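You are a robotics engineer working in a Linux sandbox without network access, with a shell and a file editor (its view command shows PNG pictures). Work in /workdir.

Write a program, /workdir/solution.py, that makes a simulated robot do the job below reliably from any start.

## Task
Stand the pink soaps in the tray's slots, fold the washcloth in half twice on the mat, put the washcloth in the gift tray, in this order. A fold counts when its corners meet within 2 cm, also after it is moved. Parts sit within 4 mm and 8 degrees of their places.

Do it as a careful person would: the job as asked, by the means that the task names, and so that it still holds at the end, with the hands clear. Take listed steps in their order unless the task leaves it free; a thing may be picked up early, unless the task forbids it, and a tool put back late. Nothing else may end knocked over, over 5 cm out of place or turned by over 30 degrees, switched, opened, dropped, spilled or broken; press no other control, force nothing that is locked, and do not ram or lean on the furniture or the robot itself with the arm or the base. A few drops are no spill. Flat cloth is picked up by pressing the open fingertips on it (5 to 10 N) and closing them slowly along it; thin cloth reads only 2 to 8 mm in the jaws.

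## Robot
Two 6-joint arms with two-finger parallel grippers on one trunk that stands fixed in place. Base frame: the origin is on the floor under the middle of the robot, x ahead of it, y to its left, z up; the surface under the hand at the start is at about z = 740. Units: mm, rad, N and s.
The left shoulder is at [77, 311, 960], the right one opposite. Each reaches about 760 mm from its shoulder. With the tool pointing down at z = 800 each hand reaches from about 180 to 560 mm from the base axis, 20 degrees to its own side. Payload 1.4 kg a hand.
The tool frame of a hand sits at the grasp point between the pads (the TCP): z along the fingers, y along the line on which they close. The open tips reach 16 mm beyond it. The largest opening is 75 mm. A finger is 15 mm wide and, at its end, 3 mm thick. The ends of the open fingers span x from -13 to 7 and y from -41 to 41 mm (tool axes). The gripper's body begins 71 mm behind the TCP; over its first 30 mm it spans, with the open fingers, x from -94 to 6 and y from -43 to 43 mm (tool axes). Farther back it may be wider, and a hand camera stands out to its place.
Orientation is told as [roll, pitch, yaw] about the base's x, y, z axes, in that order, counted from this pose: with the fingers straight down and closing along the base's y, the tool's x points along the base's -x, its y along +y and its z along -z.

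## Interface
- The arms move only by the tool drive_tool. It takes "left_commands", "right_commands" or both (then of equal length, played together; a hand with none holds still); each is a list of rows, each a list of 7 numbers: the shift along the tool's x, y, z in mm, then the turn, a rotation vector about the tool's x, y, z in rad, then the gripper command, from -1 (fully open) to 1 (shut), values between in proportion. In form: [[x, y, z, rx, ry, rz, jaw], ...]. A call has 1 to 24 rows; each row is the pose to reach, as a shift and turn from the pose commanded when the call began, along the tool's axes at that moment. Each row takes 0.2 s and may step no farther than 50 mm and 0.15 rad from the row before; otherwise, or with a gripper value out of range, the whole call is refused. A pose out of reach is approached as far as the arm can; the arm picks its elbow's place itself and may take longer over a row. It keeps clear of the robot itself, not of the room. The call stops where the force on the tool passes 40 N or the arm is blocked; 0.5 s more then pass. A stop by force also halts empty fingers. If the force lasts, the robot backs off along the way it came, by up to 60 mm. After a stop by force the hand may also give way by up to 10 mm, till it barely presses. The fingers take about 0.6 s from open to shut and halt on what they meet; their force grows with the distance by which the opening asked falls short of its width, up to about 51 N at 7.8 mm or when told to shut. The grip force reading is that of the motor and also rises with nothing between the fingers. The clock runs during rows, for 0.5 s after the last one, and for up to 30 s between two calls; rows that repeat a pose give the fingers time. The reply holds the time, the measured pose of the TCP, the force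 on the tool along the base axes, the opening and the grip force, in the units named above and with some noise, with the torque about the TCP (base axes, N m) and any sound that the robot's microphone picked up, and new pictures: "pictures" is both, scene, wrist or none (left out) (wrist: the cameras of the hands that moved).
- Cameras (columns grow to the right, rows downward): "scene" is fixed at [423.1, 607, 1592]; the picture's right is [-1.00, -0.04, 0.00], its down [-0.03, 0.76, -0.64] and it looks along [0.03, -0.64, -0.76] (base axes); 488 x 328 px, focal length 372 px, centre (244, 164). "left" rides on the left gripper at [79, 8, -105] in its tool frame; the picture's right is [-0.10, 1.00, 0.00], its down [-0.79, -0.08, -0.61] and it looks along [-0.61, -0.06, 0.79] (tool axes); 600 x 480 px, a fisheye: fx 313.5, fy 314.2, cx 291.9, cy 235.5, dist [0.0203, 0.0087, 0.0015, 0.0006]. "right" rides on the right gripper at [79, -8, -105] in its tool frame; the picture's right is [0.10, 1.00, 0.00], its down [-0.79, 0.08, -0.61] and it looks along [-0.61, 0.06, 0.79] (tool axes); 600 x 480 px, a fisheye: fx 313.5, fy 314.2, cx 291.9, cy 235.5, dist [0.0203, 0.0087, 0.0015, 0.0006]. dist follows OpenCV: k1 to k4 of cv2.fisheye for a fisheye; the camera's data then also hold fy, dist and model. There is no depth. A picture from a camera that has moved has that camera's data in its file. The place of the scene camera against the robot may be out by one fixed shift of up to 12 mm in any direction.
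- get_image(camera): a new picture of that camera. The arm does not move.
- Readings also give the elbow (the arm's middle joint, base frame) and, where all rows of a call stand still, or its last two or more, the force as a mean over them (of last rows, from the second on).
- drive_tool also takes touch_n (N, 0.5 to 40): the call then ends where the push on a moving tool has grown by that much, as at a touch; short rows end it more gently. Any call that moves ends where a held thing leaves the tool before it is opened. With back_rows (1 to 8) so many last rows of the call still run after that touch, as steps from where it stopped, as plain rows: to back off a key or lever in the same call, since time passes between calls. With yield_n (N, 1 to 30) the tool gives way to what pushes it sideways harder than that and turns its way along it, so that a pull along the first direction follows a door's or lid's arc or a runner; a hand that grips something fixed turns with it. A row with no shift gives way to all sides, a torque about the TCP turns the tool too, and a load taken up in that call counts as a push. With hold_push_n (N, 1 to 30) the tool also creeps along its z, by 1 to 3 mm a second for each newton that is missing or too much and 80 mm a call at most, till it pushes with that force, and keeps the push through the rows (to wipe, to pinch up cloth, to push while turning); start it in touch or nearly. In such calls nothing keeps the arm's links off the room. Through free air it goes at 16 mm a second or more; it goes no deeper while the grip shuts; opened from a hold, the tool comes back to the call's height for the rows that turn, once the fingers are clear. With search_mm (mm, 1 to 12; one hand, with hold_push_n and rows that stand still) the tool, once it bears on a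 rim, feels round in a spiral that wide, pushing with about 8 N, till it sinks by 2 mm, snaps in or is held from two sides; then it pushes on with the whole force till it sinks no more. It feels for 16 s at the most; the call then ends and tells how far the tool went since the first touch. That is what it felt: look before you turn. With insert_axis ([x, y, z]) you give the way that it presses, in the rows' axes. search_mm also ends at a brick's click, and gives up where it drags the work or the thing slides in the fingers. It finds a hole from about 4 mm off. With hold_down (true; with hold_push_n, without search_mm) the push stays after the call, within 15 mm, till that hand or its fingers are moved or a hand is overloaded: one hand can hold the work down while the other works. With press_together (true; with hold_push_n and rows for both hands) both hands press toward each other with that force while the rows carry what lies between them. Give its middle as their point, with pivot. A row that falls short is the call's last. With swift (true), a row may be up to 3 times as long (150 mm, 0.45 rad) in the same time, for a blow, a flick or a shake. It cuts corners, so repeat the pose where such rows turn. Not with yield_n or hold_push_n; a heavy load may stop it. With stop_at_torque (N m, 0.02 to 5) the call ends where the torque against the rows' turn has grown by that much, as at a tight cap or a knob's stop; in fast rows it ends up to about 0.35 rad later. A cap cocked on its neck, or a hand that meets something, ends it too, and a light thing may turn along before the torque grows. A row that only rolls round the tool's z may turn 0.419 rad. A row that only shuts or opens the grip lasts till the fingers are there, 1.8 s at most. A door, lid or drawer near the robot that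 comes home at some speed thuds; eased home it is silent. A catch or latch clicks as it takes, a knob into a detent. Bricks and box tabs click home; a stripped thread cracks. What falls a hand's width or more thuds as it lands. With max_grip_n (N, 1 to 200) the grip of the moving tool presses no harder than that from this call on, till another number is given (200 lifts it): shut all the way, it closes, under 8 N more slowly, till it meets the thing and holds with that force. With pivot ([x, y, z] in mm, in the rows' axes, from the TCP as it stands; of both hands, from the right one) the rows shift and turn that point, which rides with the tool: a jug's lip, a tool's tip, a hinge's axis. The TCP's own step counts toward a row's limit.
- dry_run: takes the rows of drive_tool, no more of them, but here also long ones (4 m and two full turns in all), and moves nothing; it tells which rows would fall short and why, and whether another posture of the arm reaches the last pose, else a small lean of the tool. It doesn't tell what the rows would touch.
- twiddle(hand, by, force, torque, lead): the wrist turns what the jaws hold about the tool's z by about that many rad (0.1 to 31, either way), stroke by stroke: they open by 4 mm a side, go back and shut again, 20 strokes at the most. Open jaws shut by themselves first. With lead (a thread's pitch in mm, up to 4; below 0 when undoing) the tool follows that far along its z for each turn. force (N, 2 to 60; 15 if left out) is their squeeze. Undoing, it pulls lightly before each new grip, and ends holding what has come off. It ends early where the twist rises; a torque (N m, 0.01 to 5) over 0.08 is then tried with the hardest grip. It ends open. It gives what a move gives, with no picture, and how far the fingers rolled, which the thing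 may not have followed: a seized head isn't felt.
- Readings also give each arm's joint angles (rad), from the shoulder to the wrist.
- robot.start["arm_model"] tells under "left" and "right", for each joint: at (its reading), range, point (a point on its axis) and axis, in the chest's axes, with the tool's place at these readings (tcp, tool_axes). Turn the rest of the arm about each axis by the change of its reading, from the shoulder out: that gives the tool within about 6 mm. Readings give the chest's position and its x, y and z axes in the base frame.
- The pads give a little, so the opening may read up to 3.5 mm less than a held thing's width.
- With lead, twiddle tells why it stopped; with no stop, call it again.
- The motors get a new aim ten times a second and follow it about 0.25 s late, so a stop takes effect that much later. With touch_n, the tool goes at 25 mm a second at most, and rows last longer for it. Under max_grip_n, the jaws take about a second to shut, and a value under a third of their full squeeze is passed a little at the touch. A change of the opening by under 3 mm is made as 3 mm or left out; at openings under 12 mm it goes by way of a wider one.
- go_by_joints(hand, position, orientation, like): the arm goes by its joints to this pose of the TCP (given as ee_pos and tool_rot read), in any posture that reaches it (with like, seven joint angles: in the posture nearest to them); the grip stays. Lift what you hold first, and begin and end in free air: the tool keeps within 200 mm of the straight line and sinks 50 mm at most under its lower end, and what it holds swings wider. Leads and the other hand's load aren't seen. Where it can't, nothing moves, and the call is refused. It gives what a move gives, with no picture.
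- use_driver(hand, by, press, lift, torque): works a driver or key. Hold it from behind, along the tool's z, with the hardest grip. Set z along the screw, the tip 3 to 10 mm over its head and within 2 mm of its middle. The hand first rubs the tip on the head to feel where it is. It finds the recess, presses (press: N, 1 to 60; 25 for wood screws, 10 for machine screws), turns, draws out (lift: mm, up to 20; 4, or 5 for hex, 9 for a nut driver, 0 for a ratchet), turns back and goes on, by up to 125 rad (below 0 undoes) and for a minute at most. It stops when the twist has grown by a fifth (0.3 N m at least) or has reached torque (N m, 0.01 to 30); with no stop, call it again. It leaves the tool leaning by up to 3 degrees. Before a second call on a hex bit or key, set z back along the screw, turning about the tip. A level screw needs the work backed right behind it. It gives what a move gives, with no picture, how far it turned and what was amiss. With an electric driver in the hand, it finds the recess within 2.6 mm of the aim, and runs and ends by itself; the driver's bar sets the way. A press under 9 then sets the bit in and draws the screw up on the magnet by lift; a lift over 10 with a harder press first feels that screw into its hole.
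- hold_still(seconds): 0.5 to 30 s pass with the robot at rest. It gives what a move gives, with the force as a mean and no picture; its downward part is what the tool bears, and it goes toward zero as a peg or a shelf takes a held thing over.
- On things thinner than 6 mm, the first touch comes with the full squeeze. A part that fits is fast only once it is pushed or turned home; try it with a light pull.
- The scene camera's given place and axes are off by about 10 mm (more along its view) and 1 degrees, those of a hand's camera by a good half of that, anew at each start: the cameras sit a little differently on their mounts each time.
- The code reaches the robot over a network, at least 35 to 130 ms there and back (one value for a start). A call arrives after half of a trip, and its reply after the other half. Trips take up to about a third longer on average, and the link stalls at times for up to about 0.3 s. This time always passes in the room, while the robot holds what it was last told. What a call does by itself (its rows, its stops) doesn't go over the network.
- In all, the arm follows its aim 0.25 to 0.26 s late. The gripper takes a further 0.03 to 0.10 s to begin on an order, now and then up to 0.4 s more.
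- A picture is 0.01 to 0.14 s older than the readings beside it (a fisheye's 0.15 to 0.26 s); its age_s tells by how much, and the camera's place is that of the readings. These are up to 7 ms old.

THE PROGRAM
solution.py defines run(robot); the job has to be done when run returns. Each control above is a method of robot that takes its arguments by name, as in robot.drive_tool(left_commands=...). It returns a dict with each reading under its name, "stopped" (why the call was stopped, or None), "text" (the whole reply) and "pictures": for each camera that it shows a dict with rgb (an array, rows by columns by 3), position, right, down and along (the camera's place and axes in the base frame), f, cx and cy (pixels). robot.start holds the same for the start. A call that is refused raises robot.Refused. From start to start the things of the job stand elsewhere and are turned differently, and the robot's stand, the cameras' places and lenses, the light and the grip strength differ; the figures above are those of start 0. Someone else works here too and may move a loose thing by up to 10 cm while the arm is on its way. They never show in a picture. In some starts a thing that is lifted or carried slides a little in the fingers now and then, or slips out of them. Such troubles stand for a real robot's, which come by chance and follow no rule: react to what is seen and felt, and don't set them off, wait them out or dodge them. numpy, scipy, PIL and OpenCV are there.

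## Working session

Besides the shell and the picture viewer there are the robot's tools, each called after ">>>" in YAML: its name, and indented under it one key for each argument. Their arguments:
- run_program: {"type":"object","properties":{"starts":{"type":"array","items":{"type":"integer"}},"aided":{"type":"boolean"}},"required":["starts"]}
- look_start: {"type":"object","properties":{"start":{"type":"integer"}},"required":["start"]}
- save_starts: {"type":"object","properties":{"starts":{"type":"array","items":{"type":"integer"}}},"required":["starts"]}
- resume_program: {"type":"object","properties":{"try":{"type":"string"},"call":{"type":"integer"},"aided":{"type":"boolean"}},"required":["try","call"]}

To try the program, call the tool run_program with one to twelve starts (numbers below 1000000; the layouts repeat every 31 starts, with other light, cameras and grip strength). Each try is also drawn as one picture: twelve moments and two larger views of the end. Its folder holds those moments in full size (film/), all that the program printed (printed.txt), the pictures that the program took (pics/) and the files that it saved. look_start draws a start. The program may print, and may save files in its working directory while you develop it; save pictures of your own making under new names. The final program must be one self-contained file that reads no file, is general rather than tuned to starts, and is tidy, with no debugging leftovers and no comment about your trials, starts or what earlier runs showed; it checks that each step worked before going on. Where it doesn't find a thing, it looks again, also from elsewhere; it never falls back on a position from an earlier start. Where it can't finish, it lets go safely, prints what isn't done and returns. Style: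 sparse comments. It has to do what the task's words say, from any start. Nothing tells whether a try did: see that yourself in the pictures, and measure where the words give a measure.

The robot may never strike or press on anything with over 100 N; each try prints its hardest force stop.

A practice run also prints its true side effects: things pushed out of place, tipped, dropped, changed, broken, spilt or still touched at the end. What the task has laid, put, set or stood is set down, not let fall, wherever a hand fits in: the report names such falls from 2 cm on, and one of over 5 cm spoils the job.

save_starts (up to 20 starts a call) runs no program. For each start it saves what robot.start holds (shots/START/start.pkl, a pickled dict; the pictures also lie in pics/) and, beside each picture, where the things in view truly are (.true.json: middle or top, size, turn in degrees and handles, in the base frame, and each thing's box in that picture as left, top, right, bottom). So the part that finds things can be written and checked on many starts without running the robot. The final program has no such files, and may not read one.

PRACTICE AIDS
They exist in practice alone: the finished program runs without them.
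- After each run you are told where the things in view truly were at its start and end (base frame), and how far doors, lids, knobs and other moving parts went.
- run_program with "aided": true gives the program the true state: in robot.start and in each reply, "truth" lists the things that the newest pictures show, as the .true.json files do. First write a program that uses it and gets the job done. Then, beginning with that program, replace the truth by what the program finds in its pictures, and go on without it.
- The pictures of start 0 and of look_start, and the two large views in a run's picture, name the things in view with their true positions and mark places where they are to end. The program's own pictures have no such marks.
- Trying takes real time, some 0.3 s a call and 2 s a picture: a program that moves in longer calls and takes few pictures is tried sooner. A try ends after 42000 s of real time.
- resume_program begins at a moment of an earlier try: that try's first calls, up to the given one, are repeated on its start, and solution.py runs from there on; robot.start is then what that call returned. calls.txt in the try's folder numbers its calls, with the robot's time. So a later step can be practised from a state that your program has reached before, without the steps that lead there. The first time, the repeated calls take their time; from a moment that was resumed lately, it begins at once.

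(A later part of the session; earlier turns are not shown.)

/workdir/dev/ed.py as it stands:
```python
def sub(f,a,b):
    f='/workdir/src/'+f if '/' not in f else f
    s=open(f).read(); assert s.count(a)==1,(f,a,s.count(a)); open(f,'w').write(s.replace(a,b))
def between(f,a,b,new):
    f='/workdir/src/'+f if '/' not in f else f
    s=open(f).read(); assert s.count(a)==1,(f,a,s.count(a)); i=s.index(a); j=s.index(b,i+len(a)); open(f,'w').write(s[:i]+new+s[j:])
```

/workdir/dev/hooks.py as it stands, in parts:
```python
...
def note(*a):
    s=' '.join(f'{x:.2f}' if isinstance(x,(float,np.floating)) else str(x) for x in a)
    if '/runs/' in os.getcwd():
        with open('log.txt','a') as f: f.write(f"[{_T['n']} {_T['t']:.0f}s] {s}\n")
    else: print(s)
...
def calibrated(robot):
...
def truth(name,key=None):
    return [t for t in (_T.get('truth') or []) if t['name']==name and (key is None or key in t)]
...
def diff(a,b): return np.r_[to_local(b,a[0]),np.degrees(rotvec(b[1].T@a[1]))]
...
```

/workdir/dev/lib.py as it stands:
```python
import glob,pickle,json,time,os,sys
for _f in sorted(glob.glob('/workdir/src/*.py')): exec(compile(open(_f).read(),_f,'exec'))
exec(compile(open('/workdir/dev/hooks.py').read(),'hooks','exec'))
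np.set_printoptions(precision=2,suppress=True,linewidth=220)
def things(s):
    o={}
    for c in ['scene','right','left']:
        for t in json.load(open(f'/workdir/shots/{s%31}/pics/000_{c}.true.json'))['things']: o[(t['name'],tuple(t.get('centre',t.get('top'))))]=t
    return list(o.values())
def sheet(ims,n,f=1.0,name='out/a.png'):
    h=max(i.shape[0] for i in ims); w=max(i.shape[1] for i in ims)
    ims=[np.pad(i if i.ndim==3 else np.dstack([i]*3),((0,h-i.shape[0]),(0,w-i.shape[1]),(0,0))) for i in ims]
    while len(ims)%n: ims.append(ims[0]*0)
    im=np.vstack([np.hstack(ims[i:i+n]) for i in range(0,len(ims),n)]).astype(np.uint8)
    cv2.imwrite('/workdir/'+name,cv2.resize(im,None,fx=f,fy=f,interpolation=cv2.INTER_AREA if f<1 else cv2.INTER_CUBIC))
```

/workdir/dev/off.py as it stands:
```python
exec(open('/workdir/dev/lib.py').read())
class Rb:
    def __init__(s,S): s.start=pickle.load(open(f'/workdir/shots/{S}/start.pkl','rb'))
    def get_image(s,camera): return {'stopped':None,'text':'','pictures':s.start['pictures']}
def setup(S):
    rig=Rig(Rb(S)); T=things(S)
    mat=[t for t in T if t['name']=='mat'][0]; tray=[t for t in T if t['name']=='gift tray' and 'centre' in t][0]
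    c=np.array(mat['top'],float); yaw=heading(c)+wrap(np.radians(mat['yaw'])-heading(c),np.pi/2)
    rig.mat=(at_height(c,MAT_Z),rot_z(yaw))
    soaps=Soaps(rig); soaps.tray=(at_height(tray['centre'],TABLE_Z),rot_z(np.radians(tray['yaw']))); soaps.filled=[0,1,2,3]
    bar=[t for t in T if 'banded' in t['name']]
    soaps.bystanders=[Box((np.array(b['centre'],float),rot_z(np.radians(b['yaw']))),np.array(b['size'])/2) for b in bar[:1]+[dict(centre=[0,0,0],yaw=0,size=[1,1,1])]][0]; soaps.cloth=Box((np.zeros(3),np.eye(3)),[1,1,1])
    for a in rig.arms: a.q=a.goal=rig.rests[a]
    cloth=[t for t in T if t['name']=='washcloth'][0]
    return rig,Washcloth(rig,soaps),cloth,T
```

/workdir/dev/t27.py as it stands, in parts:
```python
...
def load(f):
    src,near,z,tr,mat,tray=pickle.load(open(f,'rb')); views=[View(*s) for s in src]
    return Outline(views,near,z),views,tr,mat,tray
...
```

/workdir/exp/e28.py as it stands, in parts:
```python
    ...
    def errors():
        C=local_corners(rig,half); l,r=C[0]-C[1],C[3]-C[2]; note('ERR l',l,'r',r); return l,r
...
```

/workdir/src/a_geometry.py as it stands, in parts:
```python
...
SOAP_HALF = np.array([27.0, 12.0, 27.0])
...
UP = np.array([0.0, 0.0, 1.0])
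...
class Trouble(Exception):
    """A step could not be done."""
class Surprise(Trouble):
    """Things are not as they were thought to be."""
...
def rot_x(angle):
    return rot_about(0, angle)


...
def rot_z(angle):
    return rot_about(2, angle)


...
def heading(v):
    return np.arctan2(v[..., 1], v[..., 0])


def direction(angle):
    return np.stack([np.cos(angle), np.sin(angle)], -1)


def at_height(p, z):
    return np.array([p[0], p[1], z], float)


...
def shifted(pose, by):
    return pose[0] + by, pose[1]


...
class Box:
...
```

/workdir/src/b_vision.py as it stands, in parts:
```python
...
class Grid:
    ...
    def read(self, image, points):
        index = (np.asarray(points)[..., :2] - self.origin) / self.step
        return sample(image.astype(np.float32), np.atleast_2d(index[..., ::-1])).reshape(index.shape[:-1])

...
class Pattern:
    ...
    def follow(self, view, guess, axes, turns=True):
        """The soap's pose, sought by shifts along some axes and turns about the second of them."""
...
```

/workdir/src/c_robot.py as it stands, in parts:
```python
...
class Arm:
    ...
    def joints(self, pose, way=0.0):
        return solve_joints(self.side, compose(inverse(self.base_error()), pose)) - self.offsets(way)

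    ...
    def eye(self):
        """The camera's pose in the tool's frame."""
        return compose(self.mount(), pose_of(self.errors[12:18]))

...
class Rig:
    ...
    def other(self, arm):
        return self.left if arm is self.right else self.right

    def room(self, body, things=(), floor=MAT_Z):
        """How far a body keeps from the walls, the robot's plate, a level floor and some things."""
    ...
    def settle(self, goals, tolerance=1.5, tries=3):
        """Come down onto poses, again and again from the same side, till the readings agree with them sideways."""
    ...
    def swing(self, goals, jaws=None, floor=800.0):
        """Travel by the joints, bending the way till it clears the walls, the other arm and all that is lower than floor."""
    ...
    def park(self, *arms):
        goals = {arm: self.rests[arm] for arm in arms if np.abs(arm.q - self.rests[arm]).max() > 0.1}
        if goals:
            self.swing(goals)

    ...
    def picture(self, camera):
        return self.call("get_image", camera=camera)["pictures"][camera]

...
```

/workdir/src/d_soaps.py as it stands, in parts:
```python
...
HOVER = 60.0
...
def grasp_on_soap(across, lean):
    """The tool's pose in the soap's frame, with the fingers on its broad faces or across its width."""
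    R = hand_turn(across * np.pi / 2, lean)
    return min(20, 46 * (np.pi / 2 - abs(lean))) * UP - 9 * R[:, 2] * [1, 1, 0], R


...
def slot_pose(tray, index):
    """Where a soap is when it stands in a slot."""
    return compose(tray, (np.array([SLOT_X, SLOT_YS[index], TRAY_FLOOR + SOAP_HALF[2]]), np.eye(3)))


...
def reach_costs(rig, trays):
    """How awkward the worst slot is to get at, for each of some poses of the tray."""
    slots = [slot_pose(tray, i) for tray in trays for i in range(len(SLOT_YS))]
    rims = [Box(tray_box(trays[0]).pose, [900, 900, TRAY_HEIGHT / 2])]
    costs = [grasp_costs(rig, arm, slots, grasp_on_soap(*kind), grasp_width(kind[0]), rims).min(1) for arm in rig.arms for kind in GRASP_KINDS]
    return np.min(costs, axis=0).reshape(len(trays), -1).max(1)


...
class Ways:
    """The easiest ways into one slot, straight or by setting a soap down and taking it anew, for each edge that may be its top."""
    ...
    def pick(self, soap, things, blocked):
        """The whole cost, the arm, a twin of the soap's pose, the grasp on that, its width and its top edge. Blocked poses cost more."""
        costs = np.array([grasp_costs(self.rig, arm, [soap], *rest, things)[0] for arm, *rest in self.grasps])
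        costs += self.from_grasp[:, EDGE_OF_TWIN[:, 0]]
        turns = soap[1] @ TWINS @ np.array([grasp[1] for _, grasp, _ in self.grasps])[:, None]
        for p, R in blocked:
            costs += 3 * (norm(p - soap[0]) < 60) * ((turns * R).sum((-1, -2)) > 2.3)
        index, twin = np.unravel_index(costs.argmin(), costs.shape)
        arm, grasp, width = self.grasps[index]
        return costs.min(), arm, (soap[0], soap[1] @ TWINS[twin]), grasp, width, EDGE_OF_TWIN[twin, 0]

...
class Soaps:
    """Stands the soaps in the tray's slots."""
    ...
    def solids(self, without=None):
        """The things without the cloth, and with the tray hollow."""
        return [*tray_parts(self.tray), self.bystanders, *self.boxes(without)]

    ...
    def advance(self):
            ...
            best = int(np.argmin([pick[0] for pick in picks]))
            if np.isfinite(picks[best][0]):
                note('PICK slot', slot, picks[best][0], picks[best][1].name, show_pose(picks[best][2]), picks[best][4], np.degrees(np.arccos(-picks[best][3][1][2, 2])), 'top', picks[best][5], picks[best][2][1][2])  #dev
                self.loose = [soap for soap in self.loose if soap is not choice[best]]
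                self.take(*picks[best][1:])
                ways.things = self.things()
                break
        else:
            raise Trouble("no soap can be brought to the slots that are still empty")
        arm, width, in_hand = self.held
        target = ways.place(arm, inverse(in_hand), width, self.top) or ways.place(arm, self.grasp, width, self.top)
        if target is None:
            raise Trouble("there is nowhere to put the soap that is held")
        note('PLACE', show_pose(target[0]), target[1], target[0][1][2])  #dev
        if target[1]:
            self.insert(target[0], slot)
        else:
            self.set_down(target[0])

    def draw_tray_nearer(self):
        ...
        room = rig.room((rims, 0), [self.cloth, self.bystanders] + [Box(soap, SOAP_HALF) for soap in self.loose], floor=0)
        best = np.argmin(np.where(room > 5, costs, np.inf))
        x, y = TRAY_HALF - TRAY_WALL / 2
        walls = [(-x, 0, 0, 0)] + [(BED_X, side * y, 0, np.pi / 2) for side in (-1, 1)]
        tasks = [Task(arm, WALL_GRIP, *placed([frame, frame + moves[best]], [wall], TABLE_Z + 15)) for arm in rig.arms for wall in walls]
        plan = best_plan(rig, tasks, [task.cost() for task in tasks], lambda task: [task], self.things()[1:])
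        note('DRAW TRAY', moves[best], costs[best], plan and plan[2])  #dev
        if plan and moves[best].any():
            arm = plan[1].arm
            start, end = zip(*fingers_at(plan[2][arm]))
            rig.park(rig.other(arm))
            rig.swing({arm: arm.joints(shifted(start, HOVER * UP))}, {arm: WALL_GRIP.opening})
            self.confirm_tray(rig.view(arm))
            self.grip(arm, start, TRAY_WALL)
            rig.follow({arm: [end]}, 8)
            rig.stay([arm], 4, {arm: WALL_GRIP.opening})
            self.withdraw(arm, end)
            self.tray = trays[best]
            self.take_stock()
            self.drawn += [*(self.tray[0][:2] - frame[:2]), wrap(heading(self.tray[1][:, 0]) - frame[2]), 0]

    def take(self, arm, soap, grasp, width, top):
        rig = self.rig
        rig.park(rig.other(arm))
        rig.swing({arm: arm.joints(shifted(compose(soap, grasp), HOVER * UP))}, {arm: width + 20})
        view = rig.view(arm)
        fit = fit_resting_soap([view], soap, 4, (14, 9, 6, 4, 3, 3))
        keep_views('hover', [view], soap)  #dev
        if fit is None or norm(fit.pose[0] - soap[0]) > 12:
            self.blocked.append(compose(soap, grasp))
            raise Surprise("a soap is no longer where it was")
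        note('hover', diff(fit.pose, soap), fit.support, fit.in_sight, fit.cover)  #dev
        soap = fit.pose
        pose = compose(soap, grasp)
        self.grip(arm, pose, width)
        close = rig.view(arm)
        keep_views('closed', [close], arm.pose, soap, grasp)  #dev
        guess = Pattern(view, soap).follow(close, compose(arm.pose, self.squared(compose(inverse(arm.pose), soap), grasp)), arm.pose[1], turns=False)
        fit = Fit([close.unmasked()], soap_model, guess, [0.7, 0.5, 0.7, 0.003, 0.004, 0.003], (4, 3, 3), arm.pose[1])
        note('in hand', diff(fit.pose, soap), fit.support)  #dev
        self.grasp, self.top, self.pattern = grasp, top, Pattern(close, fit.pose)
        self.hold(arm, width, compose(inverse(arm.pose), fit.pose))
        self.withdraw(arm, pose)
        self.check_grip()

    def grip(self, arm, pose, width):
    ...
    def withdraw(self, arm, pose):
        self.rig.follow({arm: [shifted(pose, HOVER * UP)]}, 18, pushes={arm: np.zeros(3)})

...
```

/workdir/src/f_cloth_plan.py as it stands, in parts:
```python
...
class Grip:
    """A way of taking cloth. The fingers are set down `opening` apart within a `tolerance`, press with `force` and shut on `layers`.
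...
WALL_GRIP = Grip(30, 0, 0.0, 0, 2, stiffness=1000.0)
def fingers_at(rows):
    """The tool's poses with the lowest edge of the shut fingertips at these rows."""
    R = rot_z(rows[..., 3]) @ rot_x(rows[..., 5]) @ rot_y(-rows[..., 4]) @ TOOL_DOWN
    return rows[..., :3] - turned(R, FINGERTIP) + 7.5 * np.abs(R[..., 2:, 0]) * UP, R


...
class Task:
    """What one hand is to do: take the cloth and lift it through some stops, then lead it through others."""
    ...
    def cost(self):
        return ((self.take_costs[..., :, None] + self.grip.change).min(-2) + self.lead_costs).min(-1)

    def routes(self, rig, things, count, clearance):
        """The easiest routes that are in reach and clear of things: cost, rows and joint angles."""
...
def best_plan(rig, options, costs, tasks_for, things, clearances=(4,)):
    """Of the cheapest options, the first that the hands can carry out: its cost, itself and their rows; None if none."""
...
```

View /workdir/out/a.png

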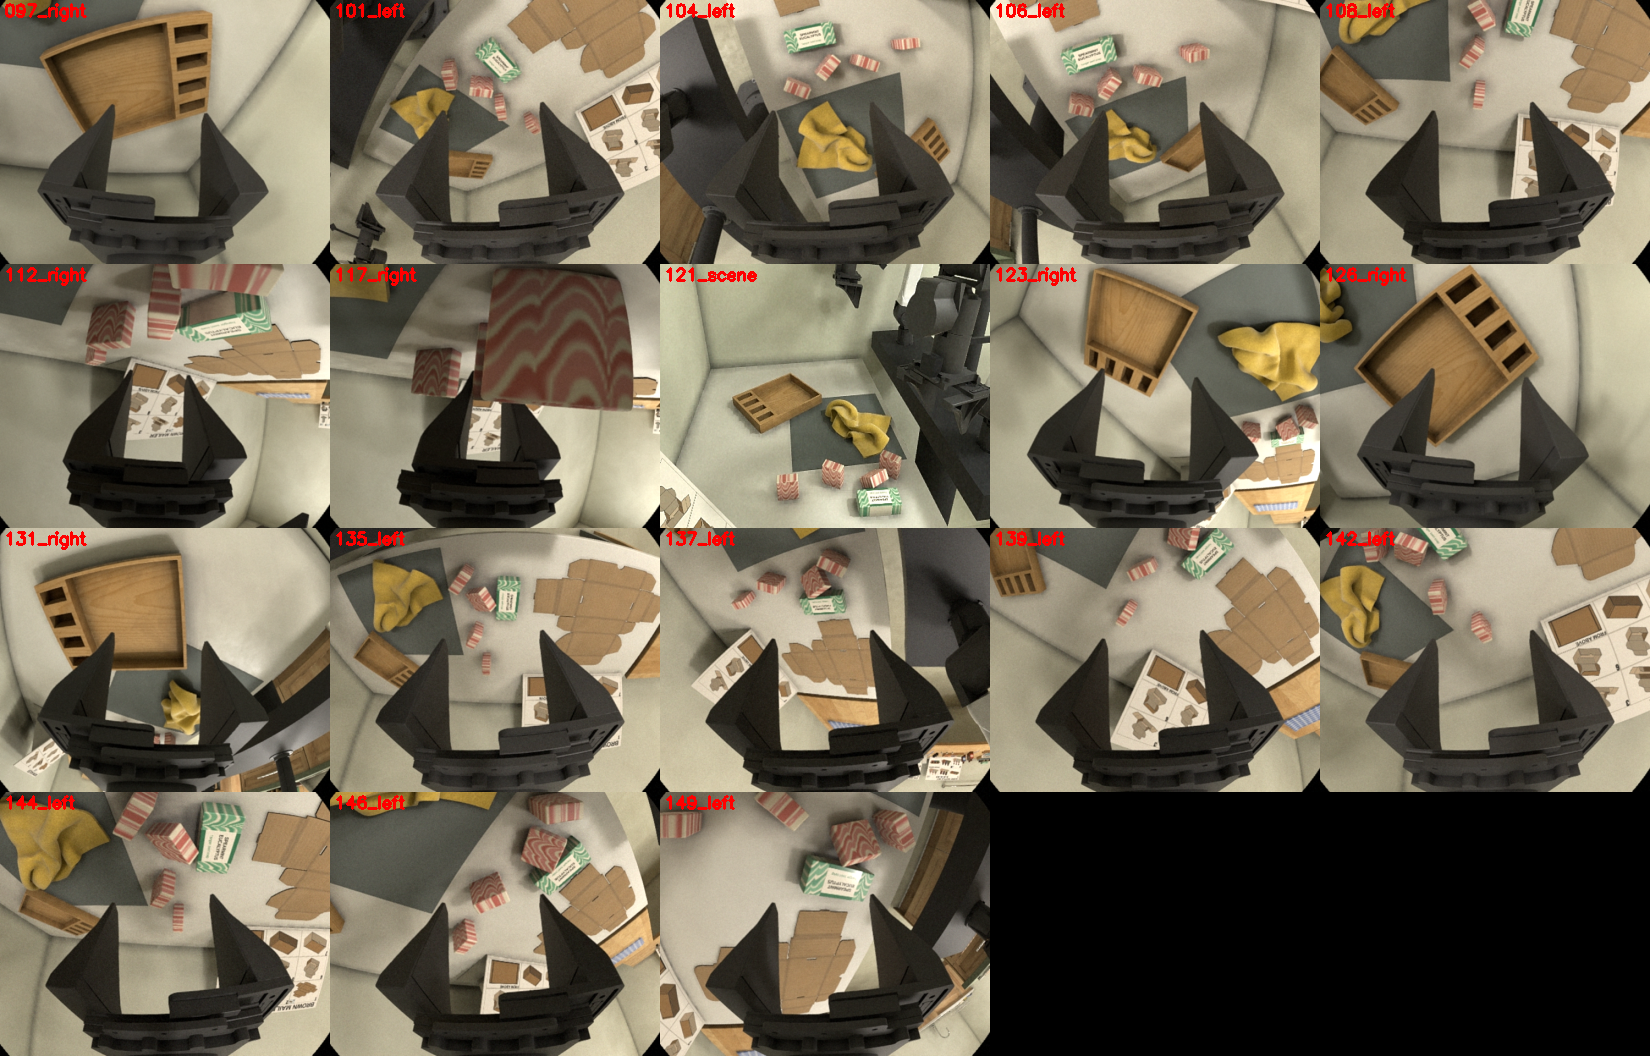

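```bash
cd /workdir; sed -n '/^class Grip/,/^def first_fold/p' src/f_cloth_plan.py | grep -v '#dev' | head -150; grep -n "STROKE =\|WALL_GRIP =" src/*.py; sed -n '/    def room/,/^$/p;/    def eye/,/^$/p' src/c_robot.py
```

```text
class Grip:
    """A way of taking cloth. The fingers are set down `opening` apart within a `tolerance`, press with `force` and shut on `layers`.

    With a tilt, the outer finger stands lower, on the mat, and sweeps the cloth's end up to the inner one.
    The hand may take so many `turns` about the vertical, and `stiffness` is the cost of twisting what it holds.
    The stops head from the inner finger to the outer one.
    """

    def __init__(self, opening, force, tilt, layers, tolerance, release=45, bracing=0.0, turns=2, stiffness=8.0):
        self.opening, self.force, self.tilt, self.layers, self.tolerance = opening, force, tilt, layers, tolerance
        self.release, self.bracing = release, bracing
        self.turn, self.lean = np.array(list(itertools.product(np.arange(turns) * 2 * np.pi / turns, LEANS))).T
        twist, askew = np.abs(wrap(self.turn - self.turn[:, None])), np.abs(wrap(self.turn, np.pi))[:, None]
        self.change = stiffness * (3 * twist ** 2 + (self.lean - self.lean[:, None]) ** 2) + 2 * askew ** 2
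        self.change[(twist > 1.7) | (askew > 0.6)] = np.inf

    def postures(self, stops):
        """For each way of holding the hand, the stops as rows of x, y, z, yaw, lean and roll."""
        x, y, z, closing = np.moveaxis(stops, -1, 0)[..., None, :]
        turn, lean = self.turn[:, None], self.lean[:, None]
        return np.stack(np.broadcast_arrays(x, y, z, closing + turn - np.pi / 2, lean, -self.tilt * np.cos(turn)), -1)

    def opened(self, row, width):
        """The row from which the fingers, at that width, shut onto the given one."""
        if not self.tilt:
            return row
        return row + np.r_[direction(self.outward(row)) * (max(width, 8) / 2 - 4), np.sin(self.tilt) * max(width, 8) / 2, 0, 0, 0]

    def parted(self, row, width, height):
        """A row like the opened one, but raised, and with the hand swung from the wrist, which may be near a wall."""
        swing = np.sign(row[5]) * (width / 2 - 4) / (WRIST_TO_TCP[2] + FINGER_REACH)
        return raised(self.opened(row, width), height) - np.r_[np.zeros(5), swing]

    @staticmethod
    def outward(row):
        return row[3] - np.sign(row[5]) * np.pi / 2

    def slide(self, arm, row):
        """How far the fingers are, sideways, from where they would shut onto a row."""
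        return at_height(arm.tip - to_world(fingers_at(self.opened(row, arm.width)), FINGERTIP), 0)

    def snag(self, mat, stops):
        """From 0 to 1, how likely the outer finger is to run into the mat's edge."""
        def inset(reach):
            points = stops[..., :3] + reach * np.concatenate([direction(stops[..., 3]), 0 * stops[..., :1]], -1)
            return MAT_HALF - np.abs(to_local(mat, points)[..., :2]).max(-1)

        return np.clip(np.minimum(18 - inset(self.opening - 4), 22 + inset(4)) / 15, 0, 1) ** 2


CORNER_GRIP = Grip(50, 7, 0.1, 1, 6, bracing=0.3, turns=12, stiffness=0.12)
EDGE_GRIP = Grip(45, 7, 0.0, 1, 1.0)
END_GRIP = Grip(62, 6, 0.14, 2, 8, release=40, bracing=0.58)
STACK_GRIP = Grip(58, 7, 0.22, 4, 8, release=58, bracing=0.68)
STROKE = Grip(30, 3, 0.0, 2, 20)
TOP_GRIP = Grip(54, 10, 0.0, 3, 8, turns=12, stiffness=0.12)
WALL_GRIP = Grip(30, 0, 0.0, 0, 2, stiffness=1000.0)


def fingers_at(rows):
    """The tool's poses with the lowest edge of the shut fingertips at these rows."""
    R = rot_z(rows[..., 3]) @ rot_x(rows[..., 5]) @ rot_y(-rows[..., 4]) @ TOOL_DOWN
    return rows[..., :3] - turned(R, FINGERTIP) + 7.5 * np.abs(R[..., 2:, 0]) * UP, R


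def raised(row, by):
    return row + np.r_[by * UP, 0, 0, 0]


def in_between(rows, count=4):
    marks = np.linspace(0, len(rows) - 1, count * (len(rows) - 1) + 1)
    return np.array([np.interp(marks, np.arange(len(rows)), column) for column in rows.T]).T


class Task:
    """What one hand is to do: take the cloth and lift it through some stops, then lead it through others."""

    def __init__(self, arm, grip, take, lead):
        self.arm, self.grip, self.start = arm, grip, take[..., 0, :]
        self.take, self.lead = grip.postures(take), grip.postures(lead)
        self.take_costs, self.lead_costs = self.strain(self.take), self.strain(self.lead)

    def strain(self, rows):
        margin = self.arm.margin(fingers_at(rows)).min(-1)
        return np.where(margin > 0.06, 0.5 * self.grip.lean ** 2 + 4 * np.maximum(0.35 - margin, 0), np.inf)

    def cost(self):
        return ((self.take_costs[..., :, None] + self.grip.change).min(-2) + self.lead_costs).min(-1)

    def routes(self, rig, things, count, clearance):
        """The easiest routes that are in reach and clear of things: cost, rows and joint angles."""
        arm, grip, found = self.arm, self.grip, []
        costs = self.take_costs[:, None] + grip.change + self.lead_costs
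        for _ in range(12 * count):
            take, lead = np.unravel_index(costs.argmin(), costs.shape)
            if len(found) == count or costs[take, lead] > 6:
                break
            rows = np.vstack([self.take[take], self.lead[lead]])
            bearing = np.unwrap(heading(rows[:, :2] - arm_base(arm.side)[:2]))
            rows[:, 3] = bearing + wrap(rows[:, 3] - bearing)
            start = grip.opened(rows[0], grip.opening)
            poses = fingers_at(np.vstack([raised(start, 70), start, in_between(rows), raised(rows[-1], 70)]))
            q, fine = arm.joints(poses), arm.leeway(poses) > 0.03
            if fine.all():
                centres, radii = arm.body(q, grip.opening)
                fine = rig.room((centres + np.where(radii > 0, 0, 18)[:, None] * UP, radii), things) > clearance
                fine &= rig.room((centres, radii), things, floor=0) > clearance
            if fine.all():
                found.append((costs[take, lead], rows, q))
                costs[np.ix_(grip.turn == grip.turn[take], grip.turn == grip.turn[lead])] += 0.3
            if not fine[:2].all():
                costs[take] = np.inf
            if not fine[-4:].all():
                costs[:, lead] = np.inf
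            costs[take, lead] = np.inf
        return found


def joint_cost(tasks):
    """The cost of two hands' tasks, with what it costs where one hand is in the other arm's way."""
    cost = sum(task.cost() for task in tasks)
    for mine, other in (tasks, tasks[::-1]):
        base = arm_base(other.arm.side)[:2]
        for rows in ("take", "lead"):
            hand, reach = (getattr(task, rows)[..., 0, :, :2] - base for task in (mine, other))
            along = np.clip((hand * reach).sum(-1) / (reach * reach).sum(-1), 0, 1)
            cost = cost + np.maximum(190 - norm(hand - along[..., None] * reach).min(-1), 0) / 40
    return cost


def plan_tasks(rig, tasks, things, clearance):
    """The easiest routes for one hand or for two at once: their cost and each arm's rows; None if there are none."""
    choices = [task.routes(rig, things, 1 if len(tasks) == 1 else 8, clearance) for task in tasks]
    for choice in sorted(itertools.product(*choices), key=lambda routes: sum(route[0] for route in routes)):
        joints = {task.arm: route[2] for task, route in zip(tasks, choice)}
        if rig.gap({**rig.rests, **joints}).min() > 30:
            return sum(route[0] for route in choice), {task.arm: route[1] for task, route in zip(tasks, choice)}
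    return None


def cheapest(count, options, costs):
    order = np.argsort(costs)[:count]
    return options[order], costs[order]


def best_plan(rig, options, costs, tasks_for, things, clearances=(4,)):
    """Of the cheapest options, the first that the hands can carry out: its cost, itself and their rows; None if none."""
    for clearance, index in itertools.product(clearances, np.argsort(costs)[:25]):
        plan = plan_tasks(rig, tasks_for(options[index]), things, clearance) if np.isfinite(costs[index]) else None
        if plan:
src/f_cloth_plan.py:76:STROKE = Grip(30, 3, 0.0, 2, 20)
src/f_cloth_plan.py:78:WALL_GRIP = Grip(30, 0, 0.0, 0, 2, stiffness=1000.0)
    def eye(self):
        """The camera's pose in the tool's frame."""
        return compose(self.mount(), pose_of(self.errors[12:18]))

    def room(self, body, things=(), floor=MAT_Z):
        """How far a body keeps from the walls, the robot's plate, a level floor and some things."""
        centres, radii = body
        gaps = [centres[..., 2] - floor] + [thing.gap(centres) for thing in (MOUNTING_PLATE, *things)]
        if self.mat is not None:
            local = to_local(self.mat, centres)
            gaps += [local[..., 1] - BENCH_RIGHT, BENCH_BACK - local[..., 0]]
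        return (np.min(gaps, axis=0) - radii).min(-1)
```

```bash
cd /workdir; python3 - <<'E'
exec(open('dev/ed.py').read())
f='d_soaps.py'
sub('f_cloth_plan.py',"WALL_GRIP = Grip(30, 0, 0.0, 0, 2, stiffness=1000.0)\n","WALL_GRIP = Grip(30, 0, 0.0, 0, 2, stiffness=1000.0)\nRAKE = Grip(14, 7, 0.0, 0, 2, stiffness=1000.0)\n")
sub(f,"""        else:
            raise Trouble("no soap can be brought to the slots that are still empty")
""","""        else:
            self.draw_out(choice[0])
            raise Surprise("no soap can be brought to the slots that are still empty")
""")
sub(f,"""            arm = plan[1].arm
            start, end = zip(*fingers_at(plan[2][arm]))
            rig.park(rig.other(arm))
            rig.swing({arm: arm.joints(shifted(start, HOVER * UP))}, {arm: WALL_GRIP.opening})
""","""            arm, start, end = self.approach(*plan[1:])
""")
sub(f,"    def take(self, arm, soap, grasp, width, top):",'''    def draw_out(self, soap):
        """Draw a soap that no grasp can get at into the open, with the fingertips pressed on it. One that leans slides down flat."""
        rig, things, slopes = self.rig, self.solids(soap), np.abs(soap[1][2])
        top = soap[0] + UP / np.max(slopes / SOAP_HALF)
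        level = soap[0][2] - slopes @ SOAP_HALF + 2 * SOAP_HALF[1] if slopes[1] > 0.5 else top[2]
        tasks, costs = [], []
        for arm, bearing, closing in itertools.product(rig.arms, np.arange(16) * np.pi / 8, np.arange(4) * np.pi / 4):
            goal = soap[0] + at_height(45 * direction(bearing), 0)
            tasks.append(Task(arm, RAKE, np.array([[*top, closing]]), np.array([[*goal[:2], level, closing]])))
            costs.append(tasks[-1].cost() - min(rig.room((goal[None], 0), things, floor=0), 90) / 10)
        plan = best_plan(rig, tasks, costs, lambda task: [task], things)
        note('DRAW OUT', soap[0], slopes, plan and plan[2])  #dev
        if plan:
            arm, start, end = self.approach(*plan[1:])
            rig.settle({arm: shifted(start, 15 * UP)}, RAKE.tolerance)
            rig.follow({arm: [start, end]}, 6, pushes={arm: -RAKE.force * UP})
            note('drawn', diff(arm.pose, end), arm.force)  #dev
            self.withdraw(arm, end)

    def approach(self, task, routes):
        """Bring a hand over the start of a straight route; gives the arm and the poses at both ends."""
        rig, arm = self.rig, task.arm
        start, end = zip(*fingers_at(routes[arm]))
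        rig.park(rig.other(arm))
        rig.swing({arm: arm.joints(shifted(start, HOVER * UP))}, {arm: task.grip.opening})
        return arm, start, end

    def take(self, arm, soap, grasp, width, top):''')
sub(f,"""        for p, R in blocked:
""","""        sight = soap[0] + np.linspace(0.3, 1, 8)[:, None] * (turns @ self.rig.right.eye()[0])[..., None, :]
        costs += 1.5 * (self.rig.room((sight + 20 * UP, 0), things) < 14)
        for p, R in blocked:
""")
E
grep -n "SLOT_YS =" src/*.py; cat > exp/e51.py <<'E'
def run(robot):
    rig,mat=calibrated(robot); soaps=Soaps(rig); soaps.tray=(np.array([594,-143,740.]),rot_z(np.radians(37))); soaps.filled=[1,2,3]
    soaps.grasp=grasp_on_soap(0,0)
    try: soaps.run(); note('SOAPS DONE')
    except Trouble as e: note('TROUBLE',e)
    rig.park(*rig.arms); rig.picture('scene'); note('TRUE',[(t['centre'],t['yaw'],t['tilt']) for t in truth('guest soap')])
E
cat > dev/t114.py <<'E'
exec(open('/workdir/dev/off.py').read())
rig,w,cloth,T=setup(15); soaps=w.soaps; soaps.filled=[]; soaps.tray=(np.array([594,-143,740.]),rot_z(np.radians(37)))
soaps.cloth=Box((np.array(cloth['centre'],float),np.eye(3)),[95,95,25])
soaps.loose=[(np.array(t['centre'],float),rot_z(np.radians(t['yaw']))) for t in T if t['name']=='guest soap']
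ways=Ways(rig,slot_pose(soaps.tray,3),soaps.things())
for s in soaps.loose:
    p=ways.pick(s,soaps.things(s),[]); print(s[0],round(p[0],2),p[1].name,p[4],np.degrees(np.arccos(-p[3][1][2,2])))
soaps.loose=[(np.array([344,259,765.]),rot_z(np.radians(-155))@rot_x(np.radians(56)))]
try: soaps.draw_out(soaps.loose[0])
except AttributeError as e: print(e)
E
python3 dev/t114.py; python3 dev/build.py exp/e51.py; tail -3 runs/101_start1007/calls.txt
```

```text
src/a_geometry.py:24:SLOT_YS = (-75.0, -25.0, 25.0, 75.0)
[288. 223. 767.] 2.9 left 24.0 0.0
[364. 247. 767.] 1.27 left 54.0 50.0
[572. 256. 767.] 2.99 left 24.0 14.999999999999996
[450. 233. 767.] 2.9 left 24.0 0.0
  plan <__main__.Task object at 0x7f6daded3d50> cost -8.05 0.00 4 [('left', [[-90.0, 0.0], [-90.0, 0.0]])]
DRAW OUT [344. 259. 765.] [0.   0.83 0.56] {<__main__.Arm object at 0x7f6dadfefa10>: array([[344.  , 259.  , 779.47,  -1.57,   0.  ,  -0.  ],
       [344.  , 214.  , 763.95,  -1.57,   0.  ,  -0.  ]])}
'Rb' object has no attribute 'drive_tool'
435 956.9 s get_image
436 979.1 s drive_tool
437 982.0 s drive_tool
```

>>> resume_program:
  try: "101_start1007"
  call: 437
  aided: true

```text
start 1007: the program ran to its end; ended at 1583 s after 291 calls; force stops 0; side effects: none; picture: runs/102_start1007/film.png
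truly, at the start (base frame, mm): gift tray middle [622.0, -127.0, 756.0], turned 52.0 degrees; guest soap middle [288.0, 223.0, 767.0], turned 139.0 degrees; guest soap middle [364.0, 247.0, 767.0], turned -144.0 degrees; guest soap middle [572.0, 256.0, 767.0], turned -2.0 degrees; guest soap middle [450.0, 233.0, 767.0], turned 148.0 degrees; washcloth middle [341.0, 23.0, 760.0], its own corners [[354.0, 25.0, 745.0], [429.0, -59.0, 745.0], [221.0, 30.0, 745.0], [346.0, 162.0, 746.0]], 40% lying open; mat top [388.0, 10.0, 742.0], turned -90.0 degrees; gift tray top [601.0, -154.0, 747.0], turned 52.0 degrees; brown mailer right front ear middle [270.0, 483.0, 741.0], turned to -0.0 degrees (shut 90.0, open 0.0); brown mailer front wall middle [269.0, 590.0, 741.0], turned to 0.0 degrees (shut 90.0, open 0.0); brown mailer right outer wall middle [347.0, 474.0, 741.0], turned to -0.0 degrees (shut 90.0, open 0.0); brown mailer right wall top middle [347.0, 443.0, 741.0], turned to -0.0 degrees (shut 90.0, open 0.0); brown mailer right inner wall middle [347.0, 413.0, 741.0], turned to -0.0 degrees (shut 90.0, open 0.0); brown mailer middle [347.0, 590.0, 741.0], turned -90.0 degrees; banded soap bar middle [348.0, 320.0, 755.0], turned -4.0 degrees; brown mailer right back ear middle [425.0, 483.0, 741.0], turned to 0.0 degrees (shut 90.0, open 0.0)
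truly, at the end (base frame, mm): gift tray middle [588.0, -166.0, 757.0], turned 39.0 degrees; guest soap middle [645.0, -87.0, 773.0], turned 39.0 degrees; guest soap middle [709.0, -165.0, 772.0], turned 38.0 degrees; guest soap middle [614.0, -49.0, 773.0], turned -141.0 degrees; guest soap middle [677.0, -125.0, 773.0], turned 39.0 degrees; washcloth middle [341.0, 23.0, 760.0], its own corners [[354.0, 25.0, 745.0], [429.0, -59.0, 745.0], [221.0, 30.0, 745.0], [346.0, 162.0, 746.0]], 40% lying open; mat top [388.0, 10.0, 742.0], turned -90.0 degrees; gift tray top [561.0, -187.0, 747.0], turned 39.0 degrees; banded soap bar middle [348.0, 320.0, 755.0], turned -4.0 degrees; brown mailer right inner wall middle [347.0, 413.0, 741.0], turned to -0.0 degrees (shut 90.0, open 0.0); brown mailer right wall top middle [347.0, 443.0, 741.0], turned to -0.0 degrees (shut 90.0, open 0.0); brown mailer right outer wall middle [347.0, 474.0, 741.0], turned to -0.0 degrees (shut 90.0, open 0.0); brown mailer right back ear middle [425.0, 483.0, 741.0], turned to 0.0 degrees (shut 90.0, open 0.0); brown mailer middle [347.0, 590.0, 741.0], turned -90.0 degrees; brown mailer back wall middle [426.0, 590.0, 741.0], turned to -0.0 degrees (shut 90.0, open 0.0); brown mailer right lid wing middle [504.0, 493.0, 741.0], turned to 0.0 degrees (shut 90.0, open 0.0)
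truly, parts that move: brown mailer right front ear turns from 90 (shut) to 0 (open) degrees: -0 at the start, -0 to -0 on the way, -0 at the end; brown mailer front wall turns from 90 (shut) to 0 (open) degrees: 0 at the start, 0 to 0 on the way, 0 at the end; brown mailer right outer wall turns from 90 (shut) to 0 (open) degrees: -0 at the start, -0 to -0 on the way, -0 at the end; brown mailer right wall top turns from 90 (shut) to 0 (open) degrees: -0 at the start, -0 to -0 on the way, -0 at the end; brown mailer right inner wall turns from 90 (shut) to 0 (open) degrees: -0 at the start, -0 to -0 on the way, -0 at the end; brown mailer right back ear turns from 90 (shut) to 0 (open) degrees: 0 at the start, 0 to 0 on the way, 0 at the end; brown mailer right lid wing turns from 90 (shut) to 0 (open) degrees: 0 at the start, 0 to 0 on the way, 0 at the end; brown mailer back wall turns from 90 (shut) to 0 (open) degrees: -0 at the start, -0 to -0 on the way, -0 at the end
```

```bash
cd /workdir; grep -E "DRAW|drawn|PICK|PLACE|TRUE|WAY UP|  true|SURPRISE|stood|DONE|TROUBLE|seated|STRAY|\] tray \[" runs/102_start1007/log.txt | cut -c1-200
```

```text
[51 1066s] tray [ 597.48 -143.98  743.03   37.4 ] 552 643 [1, 2, 3]
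[69 1106s]   STRAY [342.51 259.1  764.62] [-0.26  0.55 -0.79] 544 856 1.00 [0.84 0.88 1.43]
[69 1106s]   true [([344.0, 259.0, 765.0], -155.0, 53)]
[78 1126s]   WAY UP [342.51 259.1  764.62] [0.19 0.19 0.25 0.93] [-0.33  0.72  0.61]
[78 1126s] DRAW TRAY [-10. -30.   0.   0.] 4.10 {<<run_path>.Arm object at 0x7f08dd15fed0>: array([[ 496.59, -221.12,  755.  ,   -0.92,    0.  ,   -0.  ],
[95 1161s] tray [ 587.97 -166.86  741.99   37.62] 399 629 [1, 2, 3]
[113 1201s]   STRAY [342.37 259.69 766.09] [ 0.27 -0.54  0.8 ] 402 856 1.00 [1.07 1.09 1.56]
[113 1201s] PICK slot 0 4.43 left [ 342.37  259.69  766.09 -156.03] 54.00 25.00 top 0 [0.03 0.8  0.6 ]
[120 1221s] SURPRISE the fingers missed what they were to take
[128 1234s] tray [ 588.67 -166.66  740.7    37.96] 393 631 [1, 2, 3]
[146 1276s]   STRAY [322.12 252.18 753.54] [-0.01 -0.    1.  ] 512 856 0.99 [0.95 0.96 0.97]
[146 1276s]   true [([324.0, 251.0, 752.0], -152.0, 90)]
[155 1295s]   WAY UP [322.12 252.18 753.54] [0.24 0.28 0.31 1.52] [-0.48  0.88 -0.  ]
[155 1295s] PICK slot 0 8.09 left [322.12 252.18 753.54 -61.64] 54.00 75.00 top 3 [ 0.    1.   -0.01]
[162 1315s] PLACE [ 293.28 -110.96  754.    120.  ] False [-0.  1.  0.]
[164 1319s] SURPRISE a soap slipped out of the fingers
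[172 1331s] tray [ 587.86 -166.39  742.51   37.69] 465 607 [1, 2, 3]
[181 1350s]   true [([362.0, 225.0, 752.0], 157.0, 90)]
[190 1371s]   WAY UP [362.61 225.3  751.36] [0.29 0.31 0.43 1.48] [0.37 0.93 0.  ]
[190 1371s] PICK slot 0 7.19 left [362.61 225.3  751.36 -21.59] 54.00 90.00 top 2 [ 0.  1. -0.]
[198 1391s] PLACE [258.28 -75.95 754.   180.  ] False [-0.  1. -0.]
[203 1401s] stood [ 0.98  0.72 -0.69  0.2  -0.11  0.05]
[205 1404s] PICK slot 0 4.83 right [257.3  -76.64 754.    -0.11] 54.00 45.00 top 0 [0. 1. 0.]
[213 1426s] PLACE [ 398.25 -390.97  767.      0.  ] False [0. 0. 1.]
[217 1434s] stood [ 0.49 -0.02  6.03 -0.91  0.41  0.64]
[219 1437s] PICK slot 0 1.73 right [ 398.74 -390.99  767.      0.64] 24.00 50.00 top 0 [0. 0. 1.]
[227 1458s] PLACE [ 708.48 -168.33  773.02   37.69] True [-0.01  0.01  1.  ]
[274 1551s] seated [ 0.33  0.54 -2.56] [-1.31 -0.63  3.81]
[289 1577s] tray [ 590.89 -165.71  741.95   39.15] 360 453 [1, 2, 3, 0]
[290 1582s] SOAPS DONE
[291 1582s] TRUE [([645.0, -87.0, 773.0], 39.0, 1), ([709.0, -165.0, 772.0], 38.0, 1), ([614.0, -49.0, 773.0], -141.0, 1), ([677.0, -125.0, 773.0], 39.0, 1)]
```

```bash
cd /workdir; ls -t ck/cal_* | head -3; cat > dev/t115.py <<'E'
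# reach of the slots over tray moves
exec(open('/workdir/dev/off.py').read())
rig,w,cloth,T=setup(int(sys.argv[1])); soaps=w.soaps
if len(sys.argv)>2:
    d=pickle.load(open(sys.argv[2],'rb'))
    for a in rig.arms: a.__dict__.update(d[a.name])
    rig.mat=d['scene'][2]; print([a.errors[:6] for a in rig.arms])
    print('after first draw',reach_costs(rig,[(np.array([597,-144,741.]),rot_z(np.radians(37.4))),(np.array([588,-166.5,741.]),rot_z(np.radians(37.7)))]))
c,yaw=soaps.tray[0],heading(soaps.tray[1][:,0])
for r in (30,40,46):
    print('r',r,' bearings 150..255')
    for t in (-27,-20,-10,0,10,20,27):
        trays=[(c+at_height(r*direction(b),1),rot_z(yaw+np.radians(t))) for b in np.radians(np.arange(150,256,15))]
        print('%4d'%t,reach_costs(rig,trays))
E
python3 dev/t115.py 15 > out/n.txt & python3 dev/t115.py 15 $(ls -t ck/cal_* | head -1) > out/c.txt; wait; head -2 out/c.txt; tail -n +3 out/c.txt | paste out/n.txt -; grep -h "DRAW TRAY" runs/*/log.txt | cut -c1-60 | tail -12; grep -l "DRAW TRAY" runs/*/log.txt | tr '\n' ' '
```

```text
ck/cal_557.5_849.3_1334.0.pkl
ck/cal_578.7_754.6_1481.8.pkl
ck/cal_653.7_688.3_1503.4.pkl
[array([ 9.47, -3.12,  0.1 ,  0.  , -0.01,  0.  ]), array([ 9.83,  1.08,  2.66, -0.  , -0.01,  0.  ])]
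after first draw [2.77 0.77]
r 30  bearings 150..255	r 30  bearings 150..255
 -27 [0.76 0.76 0.76 0.76 0.76 0.76 0.93 2.08]	 -27 [0.76 0.76 0.76 0.76 0.76 0.76 0.93 2.08]
 -20 [1.83 1.13 0.8  0.77 1.05 1.68  inf  inf]	 -20 [1.83 1.13 0.8  0.77 1.05 1.68  inf  inf]
 -10 [inf inf inf inf inf inf inf inf]	 -10 [inf inf inf inf inf inf inf inf]
   0 [inf inf inf inf inf inf inf inf]	   0 [inf inf inf inf inf inf inf inf]
  10 [inf inf inf inf inf inf inf inf]	  10 [inf inf inf inf inf inf inf inf]
  20 [inf inf inf inf inf inf inf inf]	  20 [inf inf inf inf inf inf inf inf]
  27 [inf inf inf inf inf inf inf inf]	  27 [inf inf inf inf inf inf inf inf]
r 40  bearings 150..255	r 40  bearings 150..255
 -27 [0.76 0.76 0.45 0.45 0.69 0.76 0.76 1.43]	 -27 [0.76 0.76 0.45 0.45 0.69 0.76 0.76 1.43]
 -20 [0.76 0.76 0.76 0.76 0.76 0.76 1.64  inf]	 -20 [0.76 0.76 0.76 0.76 0.76 0.76 1.64  inf]
 -10 [ inf 2.19 1.6  1.56 2.07  inf  inf  inf]	 -10 [ inf 2.19 1.6  1.56 2.07  inf  inf  inf]
   0 [inf inf inf inf inf inf inf inf]	   0 [inf inf inf inf inf inf inf inf]
  10 [inf inf inf inf inf inf inf inf]	  10 [inf inf inf inf inf inf inf inf]
  20 [inf inf inf inf inf inf inf inf]	  20 [inf inf inf inf inf inf inf inf]
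  27 [ inf  inf  inf 2.16 1.93 2.28  inf  inf]	  27 [ inf  inf  inf 2.16 1.93 2.28  inf  inf]
r 46  bearings 150..255	r 46  bearings 150..255
 -27 [0.76 0.45 0.45 0.45 0.45 0.76 0.76 1.12]	 -27 [0.76 0.45 0.45 0.45 0.45 0.76 0.76 1.12]
 -20 [0.76 0.76 0.76 0.76 0.76 0.76 1.09  inf]	 -20 [0.76 0.76 0.76 0.76 0.76 0.76 1.09  inf]
 -10 [2.47 1.22 0.76 0.76 1.12 2.23  inf  inf]	 -10 [2.47 1.22 0.76 0.76 1.12 2.23  inf  inf]
   0 [inf inf inf inf inf inf inf inf]	   0 [inf inf inf inf inf inf inf inf]
  10 [inf inf inf inf inf inf inf inf]	  10 [inf inf inf inf inf inf inf inf]
  20 [inf inf inf inf inf inf inf inf]	  20 [inf inf inf inf inf inf inf inf]
  27 [ inf  inf 1.93 1.17 0.97 1.27 2.19  inf]	  27 [ inf  inf 1.93 1.17 0.97 1.27 2.19  inf]
[225 471s] DRAW TRAY [0. 0. 0. 0.] 4.90 {<<run_path>.Arm obj
[245 517s] DRAW TRAY [0. 0. 0. 0.] 4.90 {<<run_path>.Arm obj
[259 553s] DRAW TRAY [0. 0. 0. 0.] 4.90 {<<run_path>.Arm obj
[62 108s] DRAW TRAY [-30.   -20.    -0.35   0.  ] 6.39 {<<ru
[118 238s] DRAW TRAY [0. 0. 0. 0.] 5.85 {<<run_path>.Arm obj
[164 342s] DRAW TRAY [0. 0. 0. 0.] 5.85 {<<run_path>.Arm obj
[178 376s] DRAW TRAY [0. 0. 0. 0.] 5.85 {<<run_path>.Arm obj
[204 431s] DRAW TRAY [0. 0. 0. 0.] 5.85 {<<run_path>.Arm obj
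[218 466s] DRAW TRAY [0. 0. 0. 0.] 5.85 {<<run_path>.Arm obj
[258 542s] DRAW TRAY [0. 0. 0. 0.] 5.85 {<<run_path>.Arm obj
[272 579s] DRAW TRAY [0. 0. 0. 0.] 5.85 {<<run_path>.Arm obj
[78 1126s] DRAW TRAY [-10. -30.   0.   0.] 4.10 {<<run_path>
runs/062_start15/log.txt runs/065_start46/log.txt runs/079_start77/log.txt runs/096_start46/log.txt runs/102_start1007/log.txt 
```

```bash
cd /workdir; awk -F'[][ ]' '$2>=219 && $2<=276' runs/102_start1007/log.txt | grep -v settle | cut -c1-150; awk -F'[][ ]' '$2>=227 && $2<=238' runs/102_start1007/log.txt | grep settle | cut -c1-100; sed -n '/    def leeway/,/^$/p;/    def margin/,/^$/p;/    def stretch/,/^$/p' src/c_robot.py;  sed -n '/^def margin/,/^$/p;/^def solve/,/^$/p;/^def joints_for/,/^$/p' src/a_geometry.py
```

```text
[219 1437s] PICK slot 0 1.73 right [ 398.74 -390.99  767.      0.64] 24.00 50.00 top 0 [0. 0. 1.]
[221 1448s] hover [ 0.34  3.97  0.22 -0.05 -0.    0.66] 115 186 1.00
[225 1456s] gripped 23.60 [ 1.    0.59 -0.06  0.02 -0.12  0.04]
[226 1456s]   pattern [-2.28  0.36  1.7   0.    0.    0.  ] 0.99 1483
[226 1456s] in hand [-2.19  0.83  3.28 -0.04 -0.32 -0.04] 148
[227 1458s] PLACE [ 708.48 -168.33  773.02   37.69] True [-0.01  0.01  1.  ]
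[229 1464s]    stretched 35
[231 1466s]   pattern [-0.06  0.05 -0.11 -0.   -0.31 -0.  ] 0.99 1358
[231 1466s] tray seen [-0.8  -0.29  0.47 -0.36 -0.17 -0.15] 57 104
[232 1469s]    stretched 36
[234 1473s]    stretched 39
[236 1477s]    stretched 39
[238 1481s]    stretched 39
[240 1484s]    stretched 41
[241 1486s] entering [ 1.48  0.82 21.5 ] [ 0.01 -0.8   3.25]
[242 1488s]    stretched 36
[244 1493s]    stretched 32
[246 1495s]   pattern [-0.22 -0.2   0.15  0.    0.87  0.  ] 0.99 1358
[246 1495s] tray seen [-0.45 -0.94  0.76 -0.41 -0.17  0.21] 51 99
[247 1498s]    stretched 34
[252 1506s] entering [ 1.04  1.07 21.28] [-0.1 -2.1  2.8]
[253 1508s]    stretched 38
[255 1512s]    stretched 35
[257 1514s]   pattern [-0.05 -0.1   0.33 -0.   -1.29 -0.  ] 0.99 1358
[257 1514s] tray seen [-0.3  -0.89  0.99 -0.22 -0.1   0.5 ] 61 106
[258 1518s]    stretched 32
[260 1522s]    stretched 32
[262 1525s]    stretched 34
[263 1527s] entering [ 0.83  1.21 23.45] [-3.14 -1.03  2.93]
[264 1530s]    stretched 28
[266 1537s]    stretched 25
[268 1539s]   pattern [ 0.    0.1  -0.39  0.    0.35  0.  ] 0.99 1358
[268 1539s] tray seen [ 1.4  -1.3   1.06 -0.23 -0.06  0.71] 52 102
[269 1542s]    stretched 32
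[271 1546s]    stretched 38
[272 1548s] entering [-0.43  0.83 12.25] [ 0.82 -0.52  0.73]
[273 1549s]    stretched 40
[274 1551s] seated [ 0.33  0.54 -2.56] [-1.31 -0.63  3.81]
[276 1555s]    stretched 33
[233 1471s]    settle [-3.54  0.77 -6.29 -0.2   0.69  0.22]
[235 1475s]    settle [ 2.23  0.51  4.75  0.45 -0.26  0.04]
[237 1479s]    settle [-0.53 -0.57 -0.9  -0.21  0.32 -0.29]
    def leeway(self, pose):
        """How far the joints are from their ends, both as they are read and as they truly stand."""
        return np.minimum(joint_margin(self.joints(pose)), joint_margin(solve_joints(self.side, pose)))

    def margin(self, pose):
        """The leeway; none where the hand would come near its own shoulder."""
        gaps = norm(carried(pose, HAND_BALLS[:, :3]) - arm_base(self.side) - 20 * UP) - HAND_BALLS[:, 3]
        return np.where(gaps.min(-1) > 65, self.leeway(pose), 0)

    def stretch(self, q):
        """How far the elbow is into the range in which the hand follows its readings only late."""
        return np.maximum(0.7 - self.elbow(q), 0)

def solve_joints(side, pose):
    """Elbow-up joint angles for one pose or many, regardless of their limits; the arm points at what is too far for it."""
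    wrist = pose[0] - pose[1] @ WRIST_TO_TCP - arm_base(side)
    azimuth = heading(wrist)
    M = rot_z(-azimuth) @ pose[1] @ FLANGE.T
    pitch = np.arctan2(-M[..., 2, 0], M[..., 0, 0])
    r = norm(wrist[..., :2]) - 20 - WRIST_LINK * np.cos(pitch)
    z = wrist[..., 2] + WRIST_LINK * np.sin(pitch)
    fore = norm(FOREARM)
    cosine = (r * r + z * z - UPPER_ARM ** 2 - fore ** 2) / (2 * UPPER_ARM * fore)
    bend = np.arccos(np.clip(cosine, -1, 0.996))
    q2 = np.arctan2(r, z) - np.arctan2(fore * np.sin(bend), UPPER_ARM + fore * np.cos(bend))
    q3 = bend + STRAIGHT_ELBOW
    return np.stack([-side * azimuth, q2, q3, pitch - q2 - q3 + np.pi / 2,
                     np.pi / 2 + side * np.arcsin(np.clip(M[..., 1, 0], -1, 1)),
                     -side * np.arctan2(-M[..., 1, 2], M[..., 1, 1])], -1)
```

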